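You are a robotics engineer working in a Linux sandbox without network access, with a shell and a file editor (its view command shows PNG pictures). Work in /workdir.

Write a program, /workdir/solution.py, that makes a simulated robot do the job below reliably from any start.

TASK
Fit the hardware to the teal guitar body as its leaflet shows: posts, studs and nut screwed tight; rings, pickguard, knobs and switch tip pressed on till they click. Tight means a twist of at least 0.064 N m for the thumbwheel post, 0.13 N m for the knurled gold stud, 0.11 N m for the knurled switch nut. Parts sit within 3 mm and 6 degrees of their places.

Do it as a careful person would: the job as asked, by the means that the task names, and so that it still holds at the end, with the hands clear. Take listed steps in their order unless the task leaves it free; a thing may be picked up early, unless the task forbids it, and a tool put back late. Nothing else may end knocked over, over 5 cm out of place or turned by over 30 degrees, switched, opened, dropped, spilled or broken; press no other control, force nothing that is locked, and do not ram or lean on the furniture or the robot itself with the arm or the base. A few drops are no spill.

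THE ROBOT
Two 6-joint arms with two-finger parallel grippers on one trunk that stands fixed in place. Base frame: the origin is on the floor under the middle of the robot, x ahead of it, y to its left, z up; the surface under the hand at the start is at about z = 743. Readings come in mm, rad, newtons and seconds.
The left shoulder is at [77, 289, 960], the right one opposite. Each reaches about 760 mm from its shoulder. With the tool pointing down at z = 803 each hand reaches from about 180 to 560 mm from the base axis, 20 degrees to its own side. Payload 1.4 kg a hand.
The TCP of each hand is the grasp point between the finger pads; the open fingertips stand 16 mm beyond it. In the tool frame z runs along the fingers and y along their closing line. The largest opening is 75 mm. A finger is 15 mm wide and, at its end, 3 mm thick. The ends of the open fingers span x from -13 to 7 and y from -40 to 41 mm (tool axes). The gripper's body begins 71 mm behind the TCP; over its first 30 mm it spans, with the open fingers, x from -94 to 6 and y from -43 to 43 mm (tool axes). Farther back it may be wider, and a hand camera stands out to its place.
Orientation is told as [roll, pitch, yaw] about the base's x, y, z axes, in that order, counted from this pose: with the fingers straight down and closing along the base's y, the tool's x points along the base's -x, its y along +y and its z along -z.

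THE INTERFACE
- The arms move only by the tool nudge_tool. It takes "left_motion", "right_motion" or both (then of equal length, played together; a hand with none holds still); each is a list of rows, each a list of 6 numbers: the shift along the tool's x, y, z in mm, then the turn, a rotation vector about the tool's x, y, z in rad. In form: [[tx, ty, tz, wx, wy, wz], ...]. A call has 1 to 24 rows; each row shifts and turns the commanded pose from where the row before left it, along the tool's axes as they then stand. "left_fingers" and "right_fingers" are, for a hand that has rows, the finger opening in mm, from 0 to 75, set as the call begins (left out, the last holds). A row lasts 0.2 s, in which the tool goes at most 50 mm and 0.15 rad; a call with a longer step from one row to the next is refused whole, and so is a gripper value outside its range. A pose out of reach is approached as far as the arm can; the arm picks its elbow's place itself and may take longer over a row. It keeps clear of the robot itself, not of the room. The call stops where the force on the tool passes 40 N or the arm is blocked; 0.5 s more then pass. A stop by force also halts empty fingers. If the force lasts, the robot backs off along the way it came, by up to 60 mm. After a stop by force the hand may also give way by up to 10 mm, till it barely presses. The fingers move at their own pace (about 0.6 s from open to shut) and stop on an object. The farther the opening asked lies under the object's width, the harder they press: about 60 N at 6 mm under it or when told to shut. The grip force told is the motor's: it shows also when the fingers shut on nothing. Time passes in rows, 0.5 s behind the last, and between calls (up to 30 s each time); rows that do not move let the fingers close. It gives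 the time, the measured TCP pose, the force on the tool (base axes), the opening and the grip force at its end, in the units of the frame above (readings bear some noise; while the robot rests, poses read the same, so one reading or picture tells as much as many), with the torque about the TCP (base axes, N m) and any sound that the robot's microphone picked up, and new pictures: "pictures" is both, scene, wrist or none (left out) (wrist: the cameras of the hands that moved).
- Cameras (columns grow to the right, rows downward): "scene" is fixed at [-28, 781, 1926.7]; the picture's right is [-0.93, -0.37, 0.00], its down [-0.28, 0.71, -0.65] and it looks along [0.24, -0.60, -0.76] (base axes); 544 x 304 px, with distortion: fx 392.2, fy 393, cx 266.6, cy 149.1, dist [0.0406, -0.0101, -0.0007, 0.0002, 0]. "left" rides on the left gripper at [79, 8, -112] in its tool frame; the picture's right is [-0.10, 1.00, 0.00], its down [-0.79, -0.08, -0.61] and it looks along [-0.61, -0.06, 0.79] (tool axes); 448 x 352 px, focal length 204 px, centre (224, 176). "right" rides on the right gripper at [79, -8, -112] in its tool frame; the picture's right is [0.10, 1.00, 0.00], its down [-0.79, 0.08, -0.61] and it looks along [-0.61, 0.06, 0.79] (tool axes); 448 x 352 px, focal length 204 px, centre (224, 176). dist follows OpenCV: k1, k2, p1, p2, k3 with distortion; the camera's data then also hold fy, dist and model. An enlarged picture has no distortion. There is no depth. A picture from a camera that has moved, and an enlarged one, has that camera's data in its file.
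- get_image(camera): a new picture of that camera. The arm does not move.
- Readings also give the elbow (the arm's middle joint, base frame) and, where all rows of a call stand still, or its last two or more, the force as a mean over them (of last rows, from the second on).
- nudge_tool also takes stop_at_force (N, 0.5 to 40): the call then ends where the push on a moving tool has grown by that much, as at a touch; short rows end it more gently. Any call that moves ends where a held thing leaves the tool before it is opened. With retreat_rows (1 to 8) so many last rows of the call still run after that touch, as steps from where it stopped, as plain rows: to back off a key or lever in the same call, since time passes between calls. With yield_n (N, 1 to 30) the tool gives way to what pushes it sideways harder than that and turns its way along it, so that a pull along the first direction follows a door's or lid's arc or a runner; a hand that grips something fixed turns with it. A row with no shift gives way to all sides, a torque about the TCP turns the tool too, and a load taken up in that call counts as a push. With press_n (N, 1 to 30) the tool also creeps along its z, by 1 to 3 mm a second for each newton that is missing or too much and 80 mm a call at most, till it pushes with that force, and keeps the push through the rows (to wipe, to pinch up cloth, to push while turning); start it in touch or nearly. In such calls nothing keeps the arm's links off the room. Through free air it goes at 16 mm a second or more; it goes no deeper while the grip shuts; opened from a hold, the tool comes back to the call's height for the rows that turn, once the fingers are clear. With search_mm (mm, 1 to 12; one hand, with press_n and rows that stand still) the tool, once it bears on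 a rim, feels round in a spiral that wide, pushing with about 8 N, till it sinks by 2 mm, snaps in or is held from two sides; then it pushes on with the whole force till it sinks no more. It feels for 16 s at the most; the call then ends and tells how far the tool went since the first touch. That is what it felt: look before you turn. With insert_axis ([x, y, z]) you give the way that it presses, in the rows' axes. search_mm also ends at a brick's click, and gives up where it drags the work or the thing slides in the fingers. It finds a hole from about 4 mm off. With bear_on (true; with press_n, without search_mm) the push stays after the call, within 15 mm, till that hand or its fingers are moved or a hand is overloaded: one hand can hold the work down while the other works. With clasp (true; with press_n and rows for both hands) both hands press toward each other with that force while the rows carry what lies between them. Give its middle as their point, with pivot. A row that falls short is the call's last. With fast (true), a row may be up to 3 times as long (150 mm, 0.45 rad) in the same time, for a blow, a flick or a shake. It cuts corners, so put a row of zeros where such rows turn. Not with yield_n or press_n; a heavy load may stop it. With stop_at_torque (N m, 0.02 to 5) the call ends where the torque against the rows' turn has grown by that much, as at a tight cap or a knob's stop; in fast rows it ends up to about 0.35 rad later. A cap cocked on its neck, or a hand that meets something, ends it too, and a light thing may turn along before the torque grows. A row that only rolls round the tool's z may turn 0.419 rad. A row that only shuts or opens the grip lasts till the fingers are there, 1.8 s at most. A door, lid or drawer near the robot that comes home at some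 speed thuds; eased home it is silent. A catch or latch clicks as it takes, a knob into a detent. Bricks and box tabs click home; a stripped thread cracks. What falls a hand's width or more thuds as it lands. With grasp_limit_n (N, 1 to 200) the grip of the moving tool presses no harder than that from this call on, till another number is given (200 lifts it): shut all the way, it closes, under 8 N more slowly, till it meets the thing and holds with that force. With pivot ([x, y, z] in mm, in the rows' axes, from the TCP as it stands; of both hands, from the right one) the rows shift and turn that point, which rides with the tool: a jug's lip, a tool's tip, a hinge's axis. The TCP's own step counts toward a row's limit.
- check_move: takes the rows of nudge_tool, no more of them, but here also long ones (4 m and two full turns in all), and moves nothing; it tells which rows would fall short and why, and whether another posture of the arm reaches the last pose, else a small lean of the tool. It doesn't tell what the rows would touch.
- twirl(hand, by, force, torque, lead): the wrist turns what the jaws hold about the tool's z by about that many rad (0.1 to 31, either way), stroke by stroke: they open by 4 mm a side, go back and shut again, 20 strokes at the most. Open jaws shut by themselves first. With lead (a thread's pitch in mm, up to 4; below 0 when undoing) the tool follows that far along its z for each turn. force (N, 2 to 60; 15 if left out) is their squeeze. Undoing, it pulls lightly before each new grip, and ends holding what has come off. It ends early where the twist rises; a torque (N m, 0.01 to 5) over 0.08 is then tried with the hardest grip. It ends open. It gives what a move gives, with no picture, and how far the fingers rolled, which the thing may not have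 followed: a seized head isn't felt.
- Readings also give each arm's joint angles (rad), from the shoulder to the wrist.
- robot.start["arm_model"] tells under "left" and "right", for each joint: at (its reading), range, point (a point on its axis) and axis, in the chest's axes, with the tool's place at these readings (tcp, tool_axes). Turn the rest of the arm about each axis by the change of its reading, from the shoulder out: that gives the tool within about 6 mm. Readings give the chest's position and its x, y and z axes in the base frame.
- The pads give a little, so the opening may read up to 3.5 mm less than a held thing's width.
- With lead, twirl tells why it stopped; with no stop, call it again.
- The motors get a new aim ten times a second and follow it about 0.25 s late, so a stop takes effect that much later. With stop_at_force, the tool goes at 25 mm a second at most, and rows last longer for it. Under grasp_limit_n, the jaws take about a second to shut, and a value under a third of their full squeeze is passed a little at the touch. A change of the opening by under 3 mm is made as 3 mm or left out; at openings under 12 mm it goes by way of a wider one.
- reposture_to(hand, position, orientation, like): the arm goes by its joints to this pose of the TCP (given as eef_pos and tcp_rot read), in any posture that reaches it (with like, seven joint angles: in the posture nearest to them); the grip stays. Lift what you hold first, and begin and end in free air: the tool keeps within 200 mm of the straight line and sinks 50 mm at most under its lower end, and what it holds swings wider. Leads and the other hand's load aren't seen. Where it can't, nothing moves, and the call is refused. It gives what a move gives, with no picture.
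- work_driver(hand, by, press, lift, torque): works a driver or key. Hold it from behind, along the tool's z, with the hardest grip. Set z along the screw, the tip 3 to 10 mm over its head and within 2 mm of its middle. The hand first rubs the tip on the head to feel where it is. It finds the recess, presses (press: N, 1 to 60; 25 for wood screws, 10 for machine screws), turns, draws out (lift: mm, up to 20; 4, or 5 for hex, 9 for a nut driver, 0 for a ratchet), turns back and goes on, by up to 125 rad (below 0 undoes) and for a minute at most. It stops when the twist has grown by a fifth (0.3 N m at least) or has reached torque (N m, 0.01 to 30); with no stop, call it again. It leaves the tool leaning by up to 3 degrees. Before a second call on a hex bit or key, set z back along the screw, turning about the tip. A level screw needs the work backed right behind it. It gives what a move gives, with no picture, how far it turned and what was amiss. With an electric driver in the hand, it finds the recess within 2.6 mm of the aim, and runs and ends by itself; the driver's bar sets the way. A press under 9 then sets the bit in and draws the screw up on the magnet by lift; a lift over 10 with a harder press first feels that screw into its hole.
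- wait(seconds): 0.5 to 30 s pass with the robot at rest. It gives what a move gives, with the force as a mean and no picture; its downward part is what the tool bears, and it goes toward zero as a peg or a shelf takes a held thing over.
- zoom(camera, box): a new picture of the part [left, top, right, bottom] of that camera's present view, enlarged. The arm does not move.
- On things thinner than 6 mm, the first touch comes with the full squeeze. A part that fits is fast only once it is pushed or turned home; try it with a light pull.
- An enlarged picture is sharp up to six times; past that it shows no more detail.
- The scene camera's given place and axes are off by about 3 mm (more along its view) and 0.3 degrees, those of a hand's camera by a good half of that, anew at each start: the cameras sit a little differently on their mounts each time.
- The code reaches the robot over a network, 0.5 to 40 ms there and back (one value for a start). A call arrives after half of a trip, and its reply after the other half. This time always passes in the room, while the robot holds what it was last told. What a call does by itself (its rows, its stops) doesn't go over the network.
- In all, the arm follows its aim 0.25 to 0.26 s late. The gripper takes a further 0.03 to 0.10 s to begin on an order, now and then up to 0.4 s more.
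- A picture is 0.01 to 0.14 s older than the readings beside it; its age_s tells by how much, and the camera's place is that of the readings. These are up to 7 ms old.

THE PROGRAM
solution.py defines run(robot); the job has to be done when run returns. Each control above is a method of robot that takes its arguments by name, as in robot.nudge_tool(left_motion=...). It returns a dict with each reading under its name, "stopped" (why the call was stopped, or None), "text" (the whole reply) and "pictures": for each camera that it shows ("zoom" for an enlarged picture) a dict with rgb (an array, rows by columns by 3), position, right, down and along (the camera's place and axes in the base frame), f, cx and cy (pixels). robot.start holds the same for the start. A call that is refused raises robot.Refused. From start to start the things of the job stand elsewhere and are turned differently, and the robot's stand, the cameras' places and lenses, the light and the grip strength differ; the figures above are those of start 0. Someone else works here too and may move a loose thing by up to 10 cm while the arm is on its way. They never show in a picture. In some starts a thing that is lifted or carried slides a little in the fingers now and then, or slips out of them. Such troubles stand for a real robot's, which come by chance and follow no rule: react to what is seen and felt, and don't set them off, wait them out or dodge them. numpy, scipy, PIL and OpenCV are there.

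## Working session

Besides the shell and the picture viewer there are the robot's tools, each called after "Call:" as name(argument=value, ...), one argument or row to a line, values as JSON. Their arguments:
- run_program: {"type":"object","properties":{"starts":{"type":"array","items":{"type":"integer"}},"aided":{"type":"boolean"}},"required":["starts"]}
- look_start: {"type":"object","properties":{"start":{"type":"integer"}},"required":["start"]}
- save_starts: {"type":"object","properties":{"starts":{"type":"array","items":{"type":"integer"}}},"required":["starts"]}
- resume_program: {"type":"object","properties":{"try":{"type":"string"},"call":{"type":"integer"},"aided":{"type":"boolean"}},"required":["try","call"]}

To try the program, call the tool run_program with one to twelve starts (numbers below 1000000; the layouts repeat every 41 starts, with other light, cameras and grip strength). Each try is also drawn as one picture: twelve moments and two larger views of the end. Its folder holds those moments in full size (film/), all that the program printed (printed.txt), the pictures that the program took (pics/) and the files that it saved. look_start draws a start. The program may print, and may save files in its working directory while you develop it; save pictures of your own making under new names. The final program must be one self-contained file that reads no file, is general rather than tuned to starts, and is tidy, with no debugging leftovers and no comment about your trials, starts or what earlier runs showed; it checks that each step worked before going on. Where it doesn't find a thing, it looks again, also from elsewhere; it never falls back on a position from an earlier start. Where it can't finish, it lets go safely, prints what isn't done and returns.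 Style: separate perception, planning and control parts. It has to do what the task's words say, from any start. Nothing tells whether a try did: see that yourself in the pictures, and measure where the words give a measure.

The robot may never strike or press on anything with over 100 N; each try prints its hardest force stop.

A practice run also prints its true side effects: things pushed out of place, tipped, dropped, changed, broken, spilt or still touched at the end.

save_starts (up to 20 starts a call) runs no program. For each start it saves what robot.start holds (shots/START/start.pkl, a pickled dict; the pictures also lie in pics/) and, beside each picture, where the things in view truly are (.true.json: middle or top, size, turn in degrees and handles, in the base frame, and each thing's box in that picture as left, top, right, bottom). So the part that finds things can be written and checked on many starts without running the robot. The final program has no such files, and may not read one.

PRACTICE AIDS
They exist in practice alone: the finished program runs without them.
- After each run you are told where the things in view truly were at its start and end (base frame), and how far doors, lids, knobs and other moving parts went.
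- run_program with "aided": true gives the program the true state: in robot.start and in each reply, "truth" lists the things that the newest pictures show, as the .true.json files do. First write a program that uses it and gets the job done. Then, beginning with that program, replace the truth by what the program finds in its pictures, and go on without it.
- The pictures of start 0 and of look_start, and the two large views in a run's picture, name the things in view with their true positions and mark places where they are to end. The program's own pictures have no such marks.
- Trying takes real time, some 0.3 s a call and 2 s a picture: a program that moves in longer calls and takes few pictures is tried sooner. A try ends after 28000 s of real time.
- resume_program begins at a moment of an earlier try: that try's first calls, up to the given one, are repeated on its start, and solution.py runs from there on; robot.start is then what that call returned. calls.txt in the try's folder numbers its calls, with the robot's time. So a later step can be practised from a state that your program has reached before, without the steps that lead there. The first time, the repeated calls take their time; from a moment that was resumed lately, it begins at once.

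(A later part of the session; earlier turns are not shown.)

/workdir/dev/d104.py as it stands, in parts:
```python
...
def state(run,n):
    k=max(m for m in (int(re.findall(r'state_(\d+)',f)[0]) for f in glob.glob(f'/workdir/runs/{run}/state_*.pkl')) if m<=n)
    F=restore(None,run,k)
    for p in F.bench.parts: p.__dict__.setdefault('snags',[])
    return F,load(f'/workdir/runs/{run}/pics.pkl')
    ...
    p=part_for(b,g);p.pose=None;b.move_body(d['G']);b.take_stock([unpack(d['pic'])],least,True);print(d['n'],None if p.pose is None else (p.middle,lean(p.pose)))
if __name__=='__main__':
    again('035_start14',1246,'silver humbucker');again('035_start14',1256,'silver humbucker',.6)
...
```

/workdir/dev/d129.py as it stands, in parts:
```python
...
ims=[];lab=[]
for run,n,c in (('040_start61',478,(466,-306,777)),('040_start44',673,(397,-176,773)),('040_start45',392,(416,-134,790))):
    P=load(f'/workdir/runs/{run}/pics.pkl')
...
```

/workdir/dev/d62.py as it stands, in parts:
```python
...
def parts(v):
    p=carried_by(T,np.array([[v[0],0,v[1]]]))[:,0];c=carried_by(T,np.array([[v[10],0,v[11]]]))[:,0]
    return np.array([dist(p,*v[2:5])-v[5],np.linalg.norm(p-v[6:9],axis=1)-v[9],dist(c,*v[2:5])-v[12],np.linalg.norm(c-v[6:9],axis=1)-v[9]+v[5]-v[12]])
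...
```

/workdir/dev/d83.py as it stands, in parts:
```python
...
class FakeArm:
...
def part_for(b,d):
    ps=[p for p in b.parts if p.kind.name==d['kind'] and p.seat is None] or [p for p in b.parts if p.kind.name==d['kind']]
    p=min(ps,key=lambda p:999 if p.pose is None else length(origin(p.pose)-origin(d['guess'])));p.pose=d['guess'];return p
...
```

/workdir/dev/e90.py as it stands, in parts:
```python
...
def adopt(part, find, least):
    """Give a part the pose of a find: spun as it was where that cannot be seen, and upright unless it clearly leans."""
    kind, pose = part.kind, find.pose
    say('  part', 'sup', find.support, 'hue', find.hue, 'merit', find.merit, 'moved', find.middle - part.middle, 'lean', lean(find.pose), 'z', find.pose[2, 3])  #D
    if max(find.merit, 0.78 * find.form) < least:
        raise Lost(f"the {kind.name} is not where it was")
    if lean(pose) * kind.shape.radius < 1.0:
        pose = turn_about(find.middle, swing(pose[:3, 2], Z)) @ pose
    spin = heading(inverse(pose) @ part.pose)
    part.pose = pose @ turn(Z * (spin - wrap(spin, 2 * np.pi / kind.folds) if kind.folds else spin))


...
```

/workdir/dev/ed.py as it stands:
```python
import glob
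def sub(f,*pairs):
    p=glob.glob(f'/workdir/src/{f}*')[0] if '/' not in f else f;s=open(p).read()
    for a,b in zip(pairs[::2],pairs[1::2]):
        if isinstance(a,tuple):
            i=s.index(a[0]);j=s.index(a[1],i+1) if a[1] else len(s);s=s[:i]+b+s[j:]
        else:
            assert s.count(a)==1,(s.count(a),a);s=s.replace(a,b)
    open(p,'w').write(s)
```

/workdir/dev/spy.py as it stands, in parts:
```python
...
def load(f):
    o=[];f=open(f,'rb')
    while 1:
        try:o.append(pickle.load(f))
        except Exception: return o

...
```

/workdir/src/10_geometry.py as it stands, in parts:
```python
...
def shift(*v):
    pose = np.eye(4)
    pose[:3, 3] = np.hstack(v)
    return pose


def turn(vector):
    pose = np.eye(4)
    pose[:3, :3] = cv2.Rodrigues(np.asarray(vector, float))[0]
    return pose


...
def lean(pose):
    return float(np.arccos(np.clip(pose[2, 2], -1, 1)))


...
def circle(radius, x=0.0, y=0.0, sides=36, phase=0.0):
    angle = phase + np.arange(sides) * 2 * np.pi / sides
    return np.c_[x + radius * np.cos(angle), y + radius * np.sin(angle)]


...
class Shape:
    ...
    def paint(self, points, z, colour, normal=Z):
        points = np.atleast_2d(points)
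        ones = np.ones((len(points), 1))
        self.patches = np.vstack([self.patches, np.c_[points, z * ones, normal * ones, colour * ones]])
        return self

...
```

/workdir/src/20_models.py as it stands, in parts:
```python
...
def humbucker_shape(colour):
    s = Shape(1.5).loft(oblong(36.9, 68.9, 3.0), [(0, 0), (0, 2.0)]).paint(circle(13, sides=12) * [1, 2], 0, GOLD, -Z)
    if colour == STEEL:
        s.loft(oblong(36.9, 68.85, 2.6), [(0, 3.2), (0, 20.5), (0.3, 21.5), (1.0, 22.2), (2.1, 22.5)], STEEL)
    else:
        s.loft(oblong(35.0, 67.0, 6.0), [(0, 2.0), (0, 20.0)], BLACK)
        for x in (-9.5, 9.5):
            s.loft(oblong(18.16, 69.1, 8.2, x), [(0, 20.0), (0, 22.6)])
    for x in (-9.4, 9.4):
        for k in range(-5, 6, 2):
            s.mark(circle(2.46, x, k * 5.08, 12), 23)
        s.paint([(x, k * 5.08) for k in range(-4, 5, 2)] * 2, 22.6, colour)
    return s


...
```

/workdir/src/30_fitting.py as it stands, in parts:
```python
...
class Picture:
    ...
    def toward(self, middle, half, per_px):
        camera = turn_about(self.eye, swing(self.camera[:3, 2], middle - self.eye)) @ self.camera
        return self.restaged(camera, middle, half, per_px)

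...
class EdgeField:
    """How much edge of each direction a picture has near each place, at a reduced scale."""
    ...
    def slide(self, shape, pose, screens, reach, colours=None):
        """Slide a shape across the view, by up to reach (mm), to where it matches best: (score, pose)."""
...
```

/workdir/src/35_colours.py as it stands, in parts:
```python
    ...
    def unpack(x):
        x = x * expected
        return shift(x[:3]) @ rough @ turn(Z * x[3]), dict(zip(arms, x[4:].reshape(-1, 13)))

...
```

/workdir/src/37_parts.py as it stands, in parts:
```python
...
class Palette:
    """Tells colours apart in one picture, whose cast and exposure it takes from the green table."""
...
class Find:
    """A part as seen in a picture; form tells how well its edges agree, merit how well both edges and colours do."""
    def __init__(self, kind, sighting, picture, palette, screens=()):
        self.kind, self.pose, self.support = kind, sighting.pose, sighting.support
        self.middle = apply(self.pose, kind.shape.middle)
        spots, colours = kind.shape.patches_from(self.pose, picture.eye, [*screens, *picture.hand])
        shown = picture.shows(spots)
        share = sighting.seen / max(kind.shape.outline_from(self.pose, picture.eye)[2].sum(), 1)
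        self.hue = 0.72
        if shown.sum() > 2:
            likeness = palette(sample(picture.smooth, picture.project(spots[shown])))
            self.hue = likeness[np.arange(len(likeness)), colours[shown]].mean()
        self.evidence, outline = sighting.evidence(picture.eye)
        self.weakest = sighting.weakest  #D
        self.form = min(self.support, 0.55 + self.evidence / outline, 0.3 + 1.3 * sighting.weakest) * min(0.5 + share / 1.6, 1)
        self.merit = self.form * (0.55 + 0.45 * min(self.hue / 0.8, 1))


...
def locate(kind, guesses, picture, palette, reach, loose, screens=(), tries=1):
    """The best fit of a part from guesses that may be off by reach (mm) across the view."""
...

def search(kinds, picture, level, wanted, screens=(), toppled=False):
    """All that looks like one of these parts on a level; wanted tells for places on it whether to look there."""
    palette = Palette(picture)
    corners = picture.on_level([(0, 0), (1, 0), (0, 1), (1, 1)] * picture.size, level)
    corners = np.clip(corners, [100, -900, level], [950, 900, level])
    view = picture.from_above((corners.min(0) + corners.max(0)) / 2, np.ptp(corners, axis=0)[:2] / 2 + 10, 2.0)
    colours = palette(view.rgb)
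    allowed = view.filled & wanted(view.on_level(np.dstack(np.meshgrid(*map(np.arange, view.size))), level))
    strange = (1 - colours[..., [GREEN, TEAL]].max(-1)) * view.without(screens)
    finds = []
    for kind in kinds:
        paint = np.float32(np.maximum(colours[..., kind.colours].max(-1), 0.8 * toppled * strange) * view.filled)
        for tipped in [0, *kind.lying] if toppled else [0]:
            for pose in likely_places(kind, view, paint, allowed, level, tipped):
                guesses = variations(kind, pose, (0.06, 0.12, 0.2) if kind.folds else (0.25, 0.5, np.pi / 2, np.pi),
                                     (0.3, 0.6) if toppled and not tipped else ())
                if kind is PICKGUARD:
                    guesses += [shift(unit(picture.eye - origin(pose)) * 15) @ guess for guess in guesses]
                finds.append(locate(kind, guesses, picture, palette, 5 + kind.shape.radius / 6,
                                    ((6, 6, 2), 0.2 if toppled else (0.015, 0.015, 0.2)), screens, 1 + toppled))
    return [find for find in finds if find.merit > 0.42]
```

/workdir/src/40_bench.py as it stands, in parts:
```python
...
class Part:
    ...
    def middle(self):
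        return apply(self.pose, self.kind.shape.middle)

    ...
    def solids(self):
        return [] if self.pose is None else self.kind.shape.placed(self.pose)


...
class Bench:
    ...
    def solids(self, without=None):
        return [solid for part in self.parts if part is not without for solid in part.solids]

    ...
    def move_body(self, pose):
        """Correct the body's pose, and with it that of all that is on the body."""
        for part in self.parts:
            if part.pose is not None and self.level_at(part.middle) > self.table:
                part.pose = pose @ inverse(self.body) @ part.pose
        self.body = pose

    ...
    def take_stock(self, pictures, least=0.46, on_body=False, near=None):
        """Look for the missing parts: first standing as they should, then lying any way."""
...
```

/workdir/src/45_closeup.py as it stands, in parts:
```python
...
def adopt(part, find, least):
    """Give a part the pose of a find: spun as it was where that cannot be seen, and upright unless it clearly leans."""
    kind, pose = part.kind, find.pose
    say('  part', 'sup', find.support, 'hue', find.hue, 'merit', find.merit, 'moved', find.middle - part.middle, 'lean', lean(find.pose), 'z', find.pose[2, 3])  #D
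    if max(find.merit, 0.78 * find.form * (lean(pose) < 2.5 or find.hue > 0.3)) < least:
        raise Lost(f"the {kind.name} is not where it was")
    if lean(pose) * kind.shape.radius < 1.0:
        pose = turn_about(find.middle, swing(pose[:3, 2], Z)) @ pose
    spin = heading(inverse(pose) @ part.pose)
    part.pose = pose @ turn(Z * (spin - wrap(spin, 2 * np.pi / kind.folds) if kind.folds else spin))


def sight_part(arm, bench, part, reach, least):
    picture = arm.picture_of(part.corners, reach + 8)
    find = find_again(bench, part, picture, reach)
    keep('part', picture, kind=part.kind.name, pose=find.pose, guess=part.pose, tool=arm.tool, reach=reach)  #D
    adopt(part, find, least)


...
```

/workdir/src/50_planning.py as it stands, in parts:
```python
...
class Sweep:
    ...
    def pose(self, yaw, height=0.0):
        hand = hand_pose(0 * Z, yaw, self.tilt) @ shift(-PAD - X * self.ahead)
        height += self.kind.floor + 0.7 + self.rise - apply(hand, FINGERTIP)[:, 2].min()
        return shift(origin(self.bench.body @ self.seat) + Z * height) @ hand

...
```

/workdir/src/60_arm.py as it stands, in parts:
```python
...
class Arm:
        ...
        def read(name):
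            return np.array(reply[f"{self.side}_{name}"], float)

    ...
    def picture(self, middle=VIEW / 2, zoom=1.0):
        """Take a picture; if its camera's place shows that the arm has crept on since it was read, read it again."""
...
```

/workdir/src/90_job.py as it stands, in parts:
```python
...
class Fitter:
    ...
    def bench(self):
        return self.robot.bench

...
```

View /workdir/v/a.png

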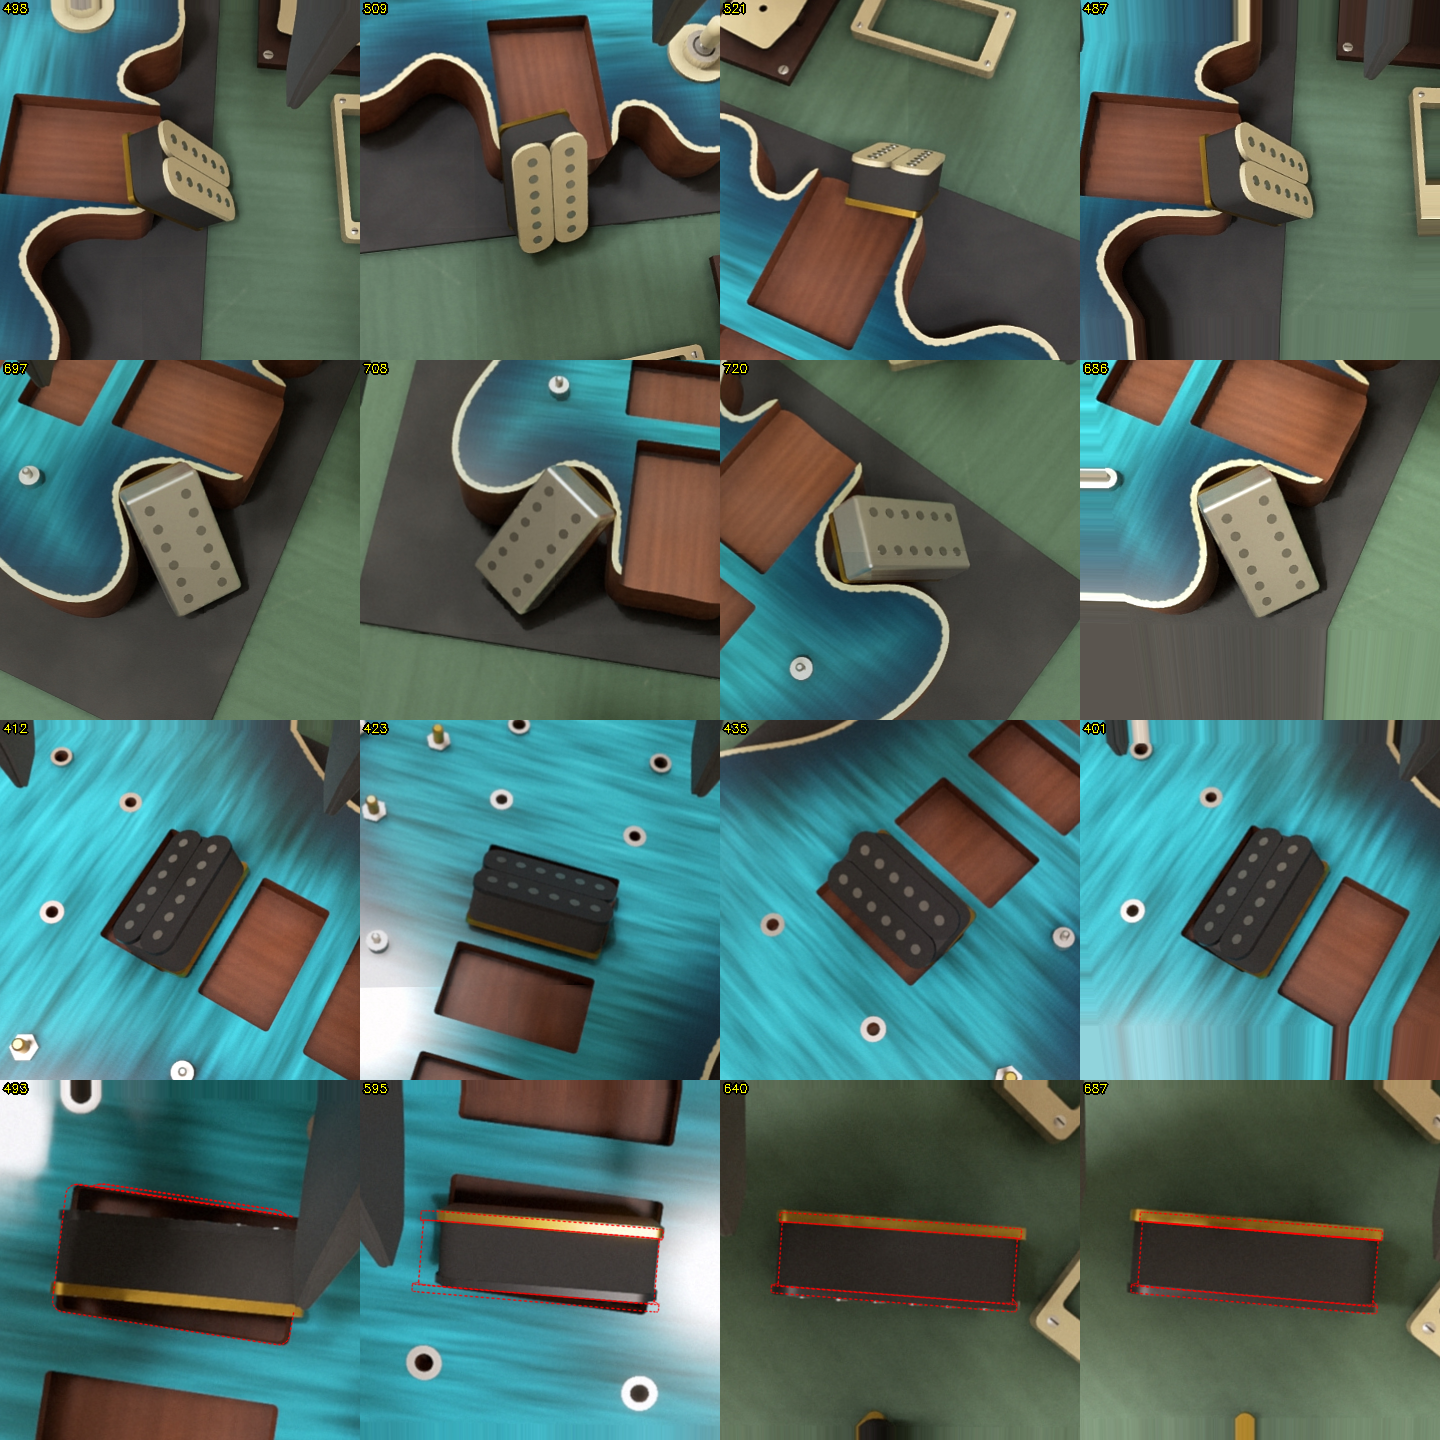

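```bash
cd /workdir; awk '/^class Shape/{f=1} f' src/10_geometry.py | head -c 8000; sed -n 20,100p src/30_fitting.py | grep -A14 "def toward"
```

```text
class Shape:
    """What a thing looks like and the room it takes, in its own frame."""

    def __init__(self, pitch=1.0, bore=0.0):
        self.pitch, self.bore = pitch, bore
        self.edges = np.zeros((0, 15))   # point, tangent, normals of the two faces, crease or not, length, brighter side
        self.patches = np.zeros((0, 7))  # point, normal, colour
        self.solids = []

    def lines(self, starts, ends, first, second, crease, brighter=0):
        size = np.linalg.norm(ends - starts, axis=1)
        count = np.where(size > 0.02, np.ceil(size / self.pitch + 0.013), 0).astype(int)
        index = np.repeat(np.arange(len(size)), count)
        share = np.concatenate([(np.arange(n) + 0.5) / max(n, 1) for n in count])[:, None]
        first, second = np.broadcast_to(first, starts.shape), np.broadcast_to(second, starts.shape)
        rows = np.c_[starts[index] + share * (ends - starts)[index], unit(ends - starts)[index], first[index],
                     second[index], np.broadcast_to(crease, size.shape)[index], size[index] / count[index],
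                     np.full(len(index), brighter)]
        self.edges = np.vstack([self.edges, rows])
        return self

    def mark(self, outline, z, facing=1, closed=True, brighter=0):
        """A line on a level face: the rim of a hole, or of a patch that is brighter to its left (1) or right (-1)."""
        ring = np.c_[outline, np.full(len(outline), z)]
        last = None if closed else -1
        return self.lines(ring[:last], np.roll(ring, -1, 0)[:last], facing * Z, facing * Z, 1, brighter)

    def paint(self, points, z, colour, normal=Z):
        points = np.atleast_2d(points)
        ones = np.ones((len(points), 1))
        self.patches = np.vstack([self.patches, np.c_[points, z * ones, normal * ones, colour * ones]])
        return self

    def block(self, outline, low, high):
        """A solid that shows no edges of its own."""
        self.solids.append(Solid([[*p, z] for p in outline for z in (low, high)]))
        return self

    def loft(self, outline, profile, colour=None, solid=True):
        """An outline swept through (inset, height) pairs, from below; a clockwise outline makes a hole."""
        side = unit((np.roll(outline, -1, 0) - outline) @ [[0, -1], [1, 0]])
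        before = np.roll(side, 1, 0)
        mitre = (side + before) / (1 + (side * before).sum(1))[:, None]
        rings = [np.c_[outline - inset * mitre, np.full(len(outline), z)] for inset, z in profile]
        faces = [unit(np.c_[side * (z1 - z0), np.full(len(side), i1 - i0)])
                 for (i0, z0), (i1, z1) in zip(profile, profile[1:])]
        for ring, under, over in zip(rings, [-Z] + faces, faces + [Z]):
            self.lines(ring, np.roll(ring, -1, 0), under, over, (under * over).sum(1) < 0.84)
        for low, high, face in zip(rings, rings[1:], faces):
            self.lines(low, high, face, np.roll(face, 1, 0), (face * np.roll(face, 1, 0)).sum(1) < 0.6)
            if colour is not None and high[0, 2] - low[0, 2] > 4:
                middle = (low + high + np.roll(low + high, -1, 0)) / 4
                self.paint(middle[::2, :2], middle[0, 2], colour, face[::2])
        if solid:
            self.solids.append(Solid(np.vstack(rings)))
        return self

    def lathe(self, profile, colour=None, x=0.0, y=0.0):
        """A convex body of revolution through (radius, height) pairs."""
        widest = max(r for r, _ in profile)
        return self.loft(circle(widest, x, y, 48 if widest > 4.4 else 24), [(widest - r, z) for r, z in profile], colour)

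    def add(self, other, pose):
        spin = pose[:3, :3].T
        e, p = other.edges, other.patches
        self.edges = np.vstack([self.edges, np.c_[apply(pose, e[:, :3]), e[:, 3:6] @ spin, e[:, 6:9] @ spin,
                                                  e[:, 9:12] @ spin, e[:, 12:]]])
        self.patches = np.vstack([self.patches, np.c_[apply(pose, p[:, :3]), p[:, 3:6] @ spin, p[:, 6]]])
        self.solids += other.placed(pose)
        return self

    def placed(self, pose):
        return [s.moved(pose) for s in self.solids]

    @cached_property
    def corners(self):
        points = np.vstack([s.corners for s in self.solids])
        return points[ConvexHull(points).vertices]

    @cached_property
    def middle(self):
        return (self.corners.min(0) + self.corners.max(0)) / 2

    @cached_property
    def radius(self):
        return float(np.linalg.norm(self.corners - self.middle, axis=1).max())

    def unhidden(self, rows, pose, eye, screens):
        own_eye = apply(inverse(pose), eye)
        for solid in self.solids:
            rows = rows[~solid.hides(rows[:, :3], own_eye)]
        if screens:
            sight = apply(pose, self.middle) - eye
            others, radii = np.array([s.middle for s in screens]) - eye, np.array([s.radius for s in screens])
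            aside = np.linalg.norm(np.cross(others, unit(sight)), axis=1)
            spread = 1.2 * np.linalg.norm(rows[:, :3] - self.middle, axis=1).max(initial=0) / length(sight)
            for k in np.flatnonzero(aside < radii + 1 + spread * np.linalg.norm(others, axis=1)):
                rows = rows[~screens[k].hides(apply(pose, rows[:, :3]), eye, 0.6)]
        return rows

    def outline_from(self, pose, eye, screens=(), wanted=None):
        """Points, tangents, lengths and brighter sides of the edges that an eye sees."""
        e = self.edges
        look = unit(apply(inverse(pose), eye) - e[:, :3])
        first, second = (look * e[:, 6:9]).sum(1), (look * e[:, 9:12]).sum(1)
        e = e[(first * second < 0) | ((e[:, 12] > 0) & (np.minimum(first, second) > 0))]
        if wanted is not None:
            e = e[wanted(apply(pose, e[:, :3]))]
        e = self.unhidden(e, pose, eye, screens)
        return apply(pose, e[:, :3]), e[:, 3:6] @ pose[:3, :3].T, e[:, 13], e[:, 14]

    def patches_from(self, pose, eye, screens=()):
        """Points and colours of the patches that an eye sees and that face up, into the light."""
        p = self.patches[self.patches[:, 3:6] @ pose[2, :3] > 0.5]
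        p = p[(unit(apply(inverse(pose), eye) - p[:, :3]) * p[:, 3:6]).sum(1) > 0.3]
        p = self.unhidden(p, pose, eye, screens)
        return apply(pose, p[:, :3]), p[:, 6].astype(int)
    def toward(self, middle, half, per_px):
        camera = turn_about(self.eye, swing(self.camera[:3, 2], middle - self.eye)) @ self.camera
        return self.restaged(camera, middle, half, per_px)

    def across(self, points, tangents):
        """Where edge points lie in the picture, and the directions across the edges there."""
        pixels = self.project(points)
        return pixels, unit(self.project(points + 0.1 * tangents) - pixels) @ [[0, -1], [1, 0]]
```

```bash
cd /workdir/dev; python - <<'E'
from ed import sub
sub('20','''    for x in (-9.4, 9.4):
        for k in range(-5, 6, 2):
''','''    for side in (-1, 1):
        s.paint([(18.45 * side, y) for y in range(-28, 29, 7)], 1.0, GOLD, side * X)
    for x in (-9.4, 9.4):
        for k in range(-5, 6, 2):
''')
sub('37','''        self.weakest = sighting.weakest  #D
''','',
'''        self.merit = self.form * (0.55''','''        if kind in HUMBUCKERS and lean(self.pose) > 1.1 and self.hue < 0.3:    # only its gold foot tells its ends apart
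            self.form, self.evidence = self.form / 2, self.evidence - outline / 2
        self.merit = self.form * (0.55''',
'''def search(kinds,''','''def search_tumbled(kind, picture, place, screens):
    """The best fits of an oblong part that may lean any way on something within a hand's width of a place."""
    shape, palette = kind.shape, Palette(picture)
    coarse, finer = (picture.toward(place, 75 + shape.radius, per_px) for per_px in (2.2, 1.1))
    field, colours = EdgeField(coarse, 1), palette(coarse.rgb)
    leans = [turn(np.r_[way, 0]) for angle in np.arange(0.25, 1.6, 0.25) for way in circle(angle, sides=round(22 * np.sin(angle)))]
    poses = [shift(place) @ leaning @ turn(Z * yaw) @ shift(-shape.middle) for leaning in leans for yaw in np.arange(14) * np.pi / 14]
    slid = sorted((field.slide(shape, pose, (), 75, colours) for pose in poses), key=lambda s: -s[0])
    fits = sorted((fit(shape, pose, [finer], screens, (15, 0.2), (5, 3, 2)) for _, pose in slid[:40]), key=lambda s: -s.support)
    return [locate(kind, [each.pose], picture, palette, 2, (8, 0.1), screens) for each in fits[:6]]


def search(kinds,''')
sub('45','if max(find.merit, 0.78 * find.form * (lean(pose) < 2.5 or find.hue > 0.3)) < least:','if max(find.merit, 0.78 * find.form) < least:')
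E
cat > d130.py <<'E'
from d104 import *; from plot import *
lib.say=lambda*a:0
for run in sorted(glob.glob('/workdir/runs/040_*')):
    run=run.split('/')[-1];s=open(f'/workdir/runs/{run}/notes.txt').read()
    D=[(int(n),k,np.array(p.split(),float)) for n,k,p in re.findall(r'\[(\d+) \d+s\] DROP (\w+ humbucker) \[(.*)\]',s)]
    if not D: continue
    C=load(f'/workdir/runs/{run}/calls.pkl')
    for n,k,place in D:
        t=[t for m,_,_,_,r in C if n<m<n+12 for t in r.get('truth') or [] if k in t['name']][-1]
        if t['tilt']<12: continue
        F,P=state(run,n);print(run[9:],n,k,t['centre'],t['tilt'])
        for d in [d for d in P if n<d['n']<n+50 and d['tag']=='again']:
            t0=time.time();f=search_tumbled(KINDS[k],unpack(d['pic']),np.r_[place[:2],F.bench.table+35],[]);f=max(f,key=lambda f:f.merit)
            print('    ',d['n'],f.middle.round(),round(np.degrees(lean(f.pose))),'merit %.2f sup %.2f hue %.2f'%(f.merit,f.support,f.hue),round(time.time()-t0),'s')
E
python d130.py 2>&1 | head -60 | cut -c1-150
```

```text
44 617 silver humbucker [416.0, -239.0, 760.0] 88
     637 [ 408. -245.  771.] 73 merit 0.45 sup 0.62 hue 0.31 4 s
44 673 silver humbucker [405.0, -171.0, 773.0] 42
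     697 [ 397. -177.  774.] 42 merit 0.92 sup 0.92 hue 1.00 4 s
     708 [ 401. -194.  798.] 78 merit 0.57 sup 0.57 hue 0.98 4 s
     720 [ 397. -178.  767.] 40 merit 0.80 sup 0.80 hue 0.98 4 s
45 337 black humbucker [424.0, -173.0, 795.0] 21
     357 [ 420. -180.  794.] 21 merit 0.82 sup 0.82 hue 1.00 6 s
     368 [ 421. -180.  793.] 21 merit 0.75 sup 0.75 hue 1.00 6 s
     380 [ 409. -167.  725.] 78 merit 0.09 sup 0.60 hue 0.00 6 s
45 392 black humbucker [420.0, -128.0, 792.0] 31
     412 [ 409. -115.  770.] 74 merit 0.52 sup 0.62 hue 1.00 7 s
     423 [ 420. -140.  760.] 87 merit 0.61 sup 0.62 hue 0.77 6 s
     435 [ 422. -128.  785.] 22 merit 0.52 sup 0.52 hue 1.00 6 s
46 439 silver humbucker [370.0, -25.0, 789.0] 18
     463 [360. -22. 790.] 18 merit 0.82 sup 0.82 hue 1.00 4 s
52 366 black humbucker [363.0, -357.0, 792.0] 13
     386 [ 370. -355.  789.] 13 merit 0.85 sup 0.85 hue 1.00 6 s
     397 [ 370. -354.  787.] 12 merit 0.78 sup 0.78 hue 1.00 6 s
     409 [ 370. -355.  790.] 13 merit 0.75 sup 0.75 hue 1.00 6 s
61 478 cream humbucker [461.0, -303.0, 777.0] 57
     498 [ 468. -307.  774.] 56 merit 0.82 sup 0.82 hue 0.99 6 s
     509 [ 469. -307.  774.] 56 merit 0.83 sup 0.83 hue 1.00 6 s
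     521 [ 475. -308.  751.] 71 merit 0.65 sup 0.69 hue 1.00 6 s
```

```bash
cd /workdir/dev; python - <<'E'
from ed import sub
sub('37',('    leans = [turn(np.r_[way, 0]) for angle in np.arange(0.25','\n\ndef search(kinds'),'''    fits = []
    for angle in np.arange(0.22, 1.6, 0.22):
        turns = product(circle(angle, sides=round(26 * np.sin(angle))), np.arange(18) * np.pi / 18)
        poses = [shift(place) @ turn(np.r_[way, 0]) @ turn(Z * yaw) @ shift(-shape.middle) for way, yaw in turns]
        slid = sorted((field.slide(shape, pose, (), 75, colours) for pose in poses), key=lambda s: -s[0])
        fits += [fit(shape, pose, [finer], screens, (15, 0.2), (5, 3, 2)) for _, pose in slid[:8]]
    finds = sorted((Find(kind, each, finer, palette, screens) for each in fits), key=lambda find: -find.merit)
    return [locate(kind, [find.pose], picture, palette, 2, (8, 0.1), screens) for find in finds[:10]]
''')
E
python d130.py 2>&1 | head -60 | cut -c1-150
```

```text
44 617 silver humbucker [416.0, -239.0, 760.0] 88
     637 [ 416. -238.  760.] 74 merit 0.62 sup 0.62 hue 1.00 8 s
44 673 silver humbucker [405.0, -171.0, 773.0] 42
     697 [ 397. -177.  774.] 42 merit 0.92 sup 0.92 hue 1.00 8 s
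     708 [ 403. -167.  772.] 39 merit 0.61 sup 0.61 hue 0.95 8 s
     720 [ 397. -178.  767.] 40 merit 0.79 sup 0.79 hue 0.98 8 s
45 337 black humbucker [424.0, -173.0, 795.0] 21
     357 [ 420. -180.  794.] 21 merit 0.82 sup 0.82 hue 1.00 11 s
     368 [ 421. -180.  793.] 21 merit 0.75 sup 0.75 hue 1.00 11 s
     380 [ 420. -181.  795.] 22 merit 0.59 sup 0.94 hue 0.15 11 s
45 392 black humbucker [420.0, -128.0, 792.0] 31
     412 [ 417. -135.  790.] 31 merit 0.79 sup 0.79 hue 0.96 11 s
     423 [ 411. -136.  816.] 65 merit 0.61 sup 0.61 hue 0.98 11 s
     435 [ 418. -129.  781.] 11 merit 0.54 sup 0.54 hue 0.84 11 s
46 439 silver humbucker [370.0, -25.0, 789.0] 18
     463 [361. -21. 786.] 17 merit 0.82 sup 0.82 hue 1.00 8 s
52 366 black humbucker [363.0, -357.0, 792.0] 13
     386 [ 370. -355.  789.] 13 merit 0.85 sup 0.85 hue 1.00 11 s
     397 [ 370. -354.  787.] 12 merit 0.78 sup 0.78 hue 1.00 11 s
     409 [ 370. -355.  790.] 13 merit 0.76 sup 0.76 hue 1.00 13 s
61 478 cream humbucker [461.0, -303.0, 777.0] 57
     498 [ 468. -307.  774.] 56 merit 0.82 sup 0.82 hue 0.99 12 s
     509 [ 469. -307.  774.] 56 merit 0.83 sup 0.83 hue 1.00 11 s
     521 [ 470. -311.  768.] 56 merit 0.62 sup 0.62 hue 1.00 12 s
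```

```bash
cd /workdir/dev; python - <<'E'
from ed import sub
sub('40','''            for picture, host, kind in product(pictures, self.parts, kinds):
''','''            for picture, kind in product(pictures, kinds):
                if toppled and kind.folds and near is not None:
                    finds += search_tumbled(kind, copy(picture), near + 35 * Z, self.solids())
            for picture, host, kind in product(pictures, self.parts, kinds):
''')
E
cat > d131.py <<'E'
from d104 import *
def replay(run,a,b_,name,show=0):
    F,P=state(run,a);b=F.bench;s=lib.say
    for d in P:
        if d['tag']=='again' and a<d['n']<b_: b.move_body(d['G'])
        if d['tag']=='part' and d['kind']==name and a<d['n']<b_:
            p=part_for(b,d);L=[];lib.say=lambda*a:L.append(a)
            try: sight_part(FakeArm(d),b,p,d['reach'],.45);r='ok'
            except Trouble as e: r='LOST'
            print(d['n'],d['reach'],r,p.middle.round(),p.pose[:3,2].round(1),'was',d['pose'][:3,2].round(1),'sup %.2f hue %.2f merit %.2f'%L[-1][2:7:2],[tuple(float(x) for x in t) for t in L[0][1]] if show and len(L)>1 else '')
    lib.say=s
if __name__=='__main__':
    replay('040_start45',440,700,'black humbucker',1)
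    F,P=state('040_start45',440);b=F.bench
    for d in P:
        if d['tag']=='again' and 450<d['n']<495:
            b.move_body(d['G']);p=b.parts[6];p.pose=None;b.take_stock([unpack(d['pic'])],.5,True,np.r_[416,-134,b.table]);print(d['n'],p.pose is not None and p.pose[:3,2])
E
python d131.py 2>&1 | head -50 | cut -c1-230
```

```text
447 5 LOST [ 415. -136.  791.] [-0.   0.5  0.9] was [0.  0.5 0.9] sup 0.29 hue 0.89 merit 0.29 
455 18 ok [ 414. -127.  809.] [-0.  1. -0.] was [ 0.1  0.  -1. ] sup 0.61 hue 0.71 merit 0.57 [(0.5, 0.32, -128.0), (0.0, 0.36, -129.0), (1.6, 0.61, 19.0), (3.1, 0.73, -93.0)]
493 18 ok [ 421. -124.  808.] [-0.  1. -0.] was [ 0.   0.1 -1. ] sup 0.67 hue 0.89 merit 0.64 [(1.6, 0.65, 16.0), (1.6, 0.67, 25.0), (0.0, 0.4, -80.0), (3.0, 0.89, -18.0)]
499 18 ok [ 413. -127.  808.] [-0.  1. -0.] was [-0.  1. -0.] sup 0.64 hue 0.71 merit 0.61 [(1.5, 0.58, 6.0), (1.6, 0.64, 36.0), (0.1, 0.46, -100.0), (3.1, 0.72, -98.0)]
502 18 ok [ 422. -124.  810.] [-0.  1. -0.] was [-0.   0.1 -1. ] sup 0.65 hue 0.91 merit 0.54 [(1.6, 0.65, 17.0), (1.6, 0.64, 12.0), (3.1, 0.91, -21.0), (0.0, 0.39, -86.0)]
508 18 LOST [ 415. -126.  783.] [-0.   0.1 -1. ] was [ 0.  0. -1.] sup 0.48 hue 0.72 merit 0.32 [(3.1, 0.48, -5.0), (3.1, 0.22, -68.0), (1.6, 0.31, -26.0), (0.0, 0.28, -74.0)]
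519 18 LOST [ 415. -125.  783.] [-0.   0.1 -1. ] was [-0.   0.1 -1. ] sup 0.64 hue 0.72 merit 0.45 [(3.1, 0.88, -27.0), (3.1, 0.6, -136.0), (1.6, 0.64, 36.0), (0.0, 0.36, -103.0)]
559 18 ok [ 414. -128.  791.] [-0.  1.  0.] was [-0.  1.  0.] sup 0.77 hue 0.92 merit 0.77 [(1.6, 0.77, 132.0), (1.5, 0.56, 34.0), (0.0, 0.3, -122.0), (3.1, 0.42, -245.0)]
565 18 ok [ 422. -125.  807.] [-0.   1.  -0.1] was [ 0.   0.2 -1. ] sup 0.61 hue 0.92 merit 0.58 [(1.4, 0.41, -20.0), (1.6, 0.61, 8.0), (0.0, 0.39, -75.0), (3.0, 0.84, -38.0)]
571 18 LOST [ 414. -125.  786.] [ 0.   0.2 -1. ] was [ 0.  0. -1.] sup 0.38 hue 0.50 merit 0.31 [(2.9, 0.53, -110.0), (3.1, 0.4, -251.0), (1.5, 0.38, -90.0), (0.0, 0.38, -85.0)]
580 18 ok [ 408. -125.  807.] [-0.   1.   0.1] was [ 0.   0.1 -1. ] sup 0.64 hue 0.78 merit 0.56 [(3.0, 0.87, -28.0), (3.1, 0.74, -93.0), (1.5, 0.64, 39.0), (0.0, 0.36, -104.0)]
595 18 ok [ 416. -126.  808.] [-0.  1. -0.] was [ 0.  -1.  -0.1] sup 0.65 hue 0.47 merit 0.53 [(1.7, 0.72, -93.0), (1.6, 0.65, 38.0), (3.0, 0.68, -77.0), (0.1, 0.51, -91.0)]
597 5 LOST [ 416. -124.  806.] [ 0.  -1.  -0.1] was [ 0.  -1.  -0.1] sup 0.73 hue 0.19 merit 0.21 
600 5 LOST [ 416. -124.  803.] [ 0.  -1.  -0.1] was [ 0.  -1.  -0.1] sup 0.78 hue 0.19 merit 0.23 
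604 5 LOST [ 415. -124.  799.] [ 0.  -1.  -0.1] was [ 0.  -1.  -0.1] sup 0.79 hue 0.19 merit 0.24 
616 10 ok [525. -71. 797.] [-0.  0. -1.] was [-0.  0. -1.] sup 0.82 hue 0.72 merit 0.78 [(0.0, 0.55, 58.0), (0.0, 0.54, 53.0), (1.7, 0.73, 33.0), (3.1, 0.82, 125.0)]
619 18 ok [525. -70. 797.] [-0.  0. -1.] was [-0.  0. -1.] sup 0.84 hue 1.00 merit 0.84 [(3.1, 0.84, 143.0), (3.1, 0.84, 143.0), (1.9, 0.35, -53.0), (0.0, 0.52, 30.0)]
621 5 ok [525. -70. 797.] [-0.  0. -1.] was [-0.  0. -1.] sup 0.83 hue 1.00 merit 0.83 
625 5 ok [524. -70. 797.] [-0.  0. -1.] was [-0.  0. -1.] sup 0.80 hue 0.72 merit 0.76 
637 10 ok [ 309. -537.  751.] [-0.7 -0.7  0. ] was [0.7 0.7 0.1] sup 0.61 hue 1.00 merit 0.61 [(1.8, 0.53, 13.0), (1.5, 0.61, 37.0), (3.1, 0.49, -101.0), (0.0, 0.32, -129.0)]
640 18 ok [ 312. -538.  760.] [0.7 0.7 0.1] was [0.7 0.7 0. ] sup 0.78 hue 0.36 merit 0.56 [(1.5, 0.78, 64.0), (1.6, 0.59, 20.0), (0.0, 0.3, -138.0), (3.1, 0.49, -101.0)]
642 5 ok [ 312. -538.  756.] [0.7 0.7 0. ] was [0.7 0.7 0. ] sup 0.80 hue 0.36 merit 0.60 
644 5 ok [ 312. -539.  756.] [0.7 0.7 0. ] was [0.7 0.7 0. ] sup 0.80 hue 0.36 merit 0.60 
649 5 ok [ 312. -539.  758.] [0.7 0.7 0. ] was [0.7 0.7 0. ] sup 0.78 hue 0.36 merit 0.59 
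652 5 ok [ 312. -539.  759.] [0.7 0.7 0.1] was [0.7 0.7 0.1] sup 0.79 hue 0.36 merit 0.59 
664 10 ok [ 269. -505.  754.] [-0. -0. -1.] was [-0. -0. -1.] sup 0.70 hue 0.72 merit 0.67 [(0.1, 0.42, -38.0), (0.1, 0.47, -41.0), (1.8, 0.45, -29.0), (3.1, 0.7, 92.0)]
667 18 ok [ 271. -506.  753.] [-0. -0. -1.] was [-0. -0. -1.] sup 0.79 hue 1.00 merit 0.79 [(3.1, 0.54, 23.0), (3.1, 0.79, 127.0), (1.7, 0.37, -52.0), (0.0, 0.47, 4.0)]
669 5 ok [ 271. -505.  754.] [-0. -0. -1.] was [-0. -0. -1.] sup 0.77 hue 0.99 merit 0.77 
672 5 ok [ 271. -505.  754.] [-0. -0. -1.] was [-0. -0. -1.] sup 0.64 hue 0.72 merit 0.61 
684 10 ok [ 308. -533.  751.] [-0.7 -0.7  0. ] was [0.7 0.7 0.1] sup 0.60 hue 1.00 merit 0.60 [(1.9, 0.55, 5.0), (1.6, 0.6, 44.0), (3.1, 0.49, -101.0), (0.0, 0.32, -127.0)]
687 18 ok [ 310. -535.  756.] [0.7 0.7 0. ] was [0.7 0.7 0. ] sup 0.80 hue 0.40 merit 0.62 [(1.5, 0.8, 82.0), (1.5, 0.64, 48.0), (0.0, 0.33, -122.0), (3.1, 0.5, -101.0)]
  assigned black humbucker 0.75 [ 418.16 -122.27  793.82] 1.74
466 [ 0.04 -0.98 -0.17]
  assigned black humbucker 0.77 [ 417.1  -116.29  788.28] 1.2
477 [-0.05  0.93  0.36]
  assigned black humbucker 0.79 [ 416.16 -128.63  800.07] 1.33
489 [ 0.03 -0.97  0.23]
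```

```bash
cd /workdir && ls && wc -l src/* && ls dev | head -c 3000
```

```text
dev
mont.py
pics
runs
shots
solution.py
src
src_bak1
src_bak_ctx10
src_bak_ctx11
src_bak_ctx5
src_bak_ctx6
src_bak_ctx7
src_bak_ctx8
src_bak_ctx9
start0
v
    22 src/00_head.py
   253 src/10_geometry.py
    67 src/15_kinematics.py
   246 src/20_models.py
   259 src/30_fitting.py
    84 src/35_colours.py
   190 src/37_parts.py
   256 src/40_bench.py
    93 src/45_closeup.py
   447 src/50_planning.py
   235 src/60_arm.py
   146 src/70_survey.py
   349 src/80_skills.py
   240 src/90_job.py
  2887 total
C7.pkl
D10.pkl
D9.pkl
Fa.pkl
Fb.pkl
G7.pkl
G8.pkl
__pycache__
a0.py
b.sh
ba.py
base.py
build.py
c.py
calib.py
d1.py
d10.py
d100.py
d101.py
d102.py
d103.py
d104.py
d105.py
d106.py
d107.py
d108.py
d109.py
d11.py
d110.py
d111.py
d112.py
d113.py
d114.py
d115.py
d116.py
d117.py
d118.py
d119.py
d12.py
d120.py
d121.py
d122.py
d123.py
d124.py
d125.py
d126.py
d127.py
d128.py
d129.py
d13.py
d130.py
d131.py
d14.py
d15.py
d16.py
d17.py
d18.py
d19.py
d2.py
d20.py
d21.py
d22.py
d23.py
d24.py
d25.py
d26.py
d27.py
d28.py
d29.py
d3.py
d30.py
d31.py
d4.py
d40.py
d41.py
d42.py
d43.py
d44.py
d45.py
d46.py
d47.py
d48.py
d49.py
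d5.py
d50.py
d51.py
d52.py
d53.py
d54.py
d6.py
d60.py
d61.py
d62.py
d63.py
d7.py
d71.py
d72.py
d73.py
d8.py
d80.py
d81.py
d82.py
d83.py
d9.py
d90.py
d91.py
d92.py
d93.py
d94.py
d95.py
dims.py
e.py
e1.py
e2.py
e3.py
e4.py
e70.py
e71.py
e72.py
e73.py
e74.py
e80.py
e90.py
e91.py
e92.py
e93.py
e94.py
e95.py
e96.py
e97.py
e98.py
ed.py
feet.py
finals.py
full.txt
head.txt
lib.py
m.sh
n.sh
p.sh
pick.py
plot.py
raw.py
selfcol.pkl
show.py
slides.py
spy.py
stats.py
steps.py
tr.py
```

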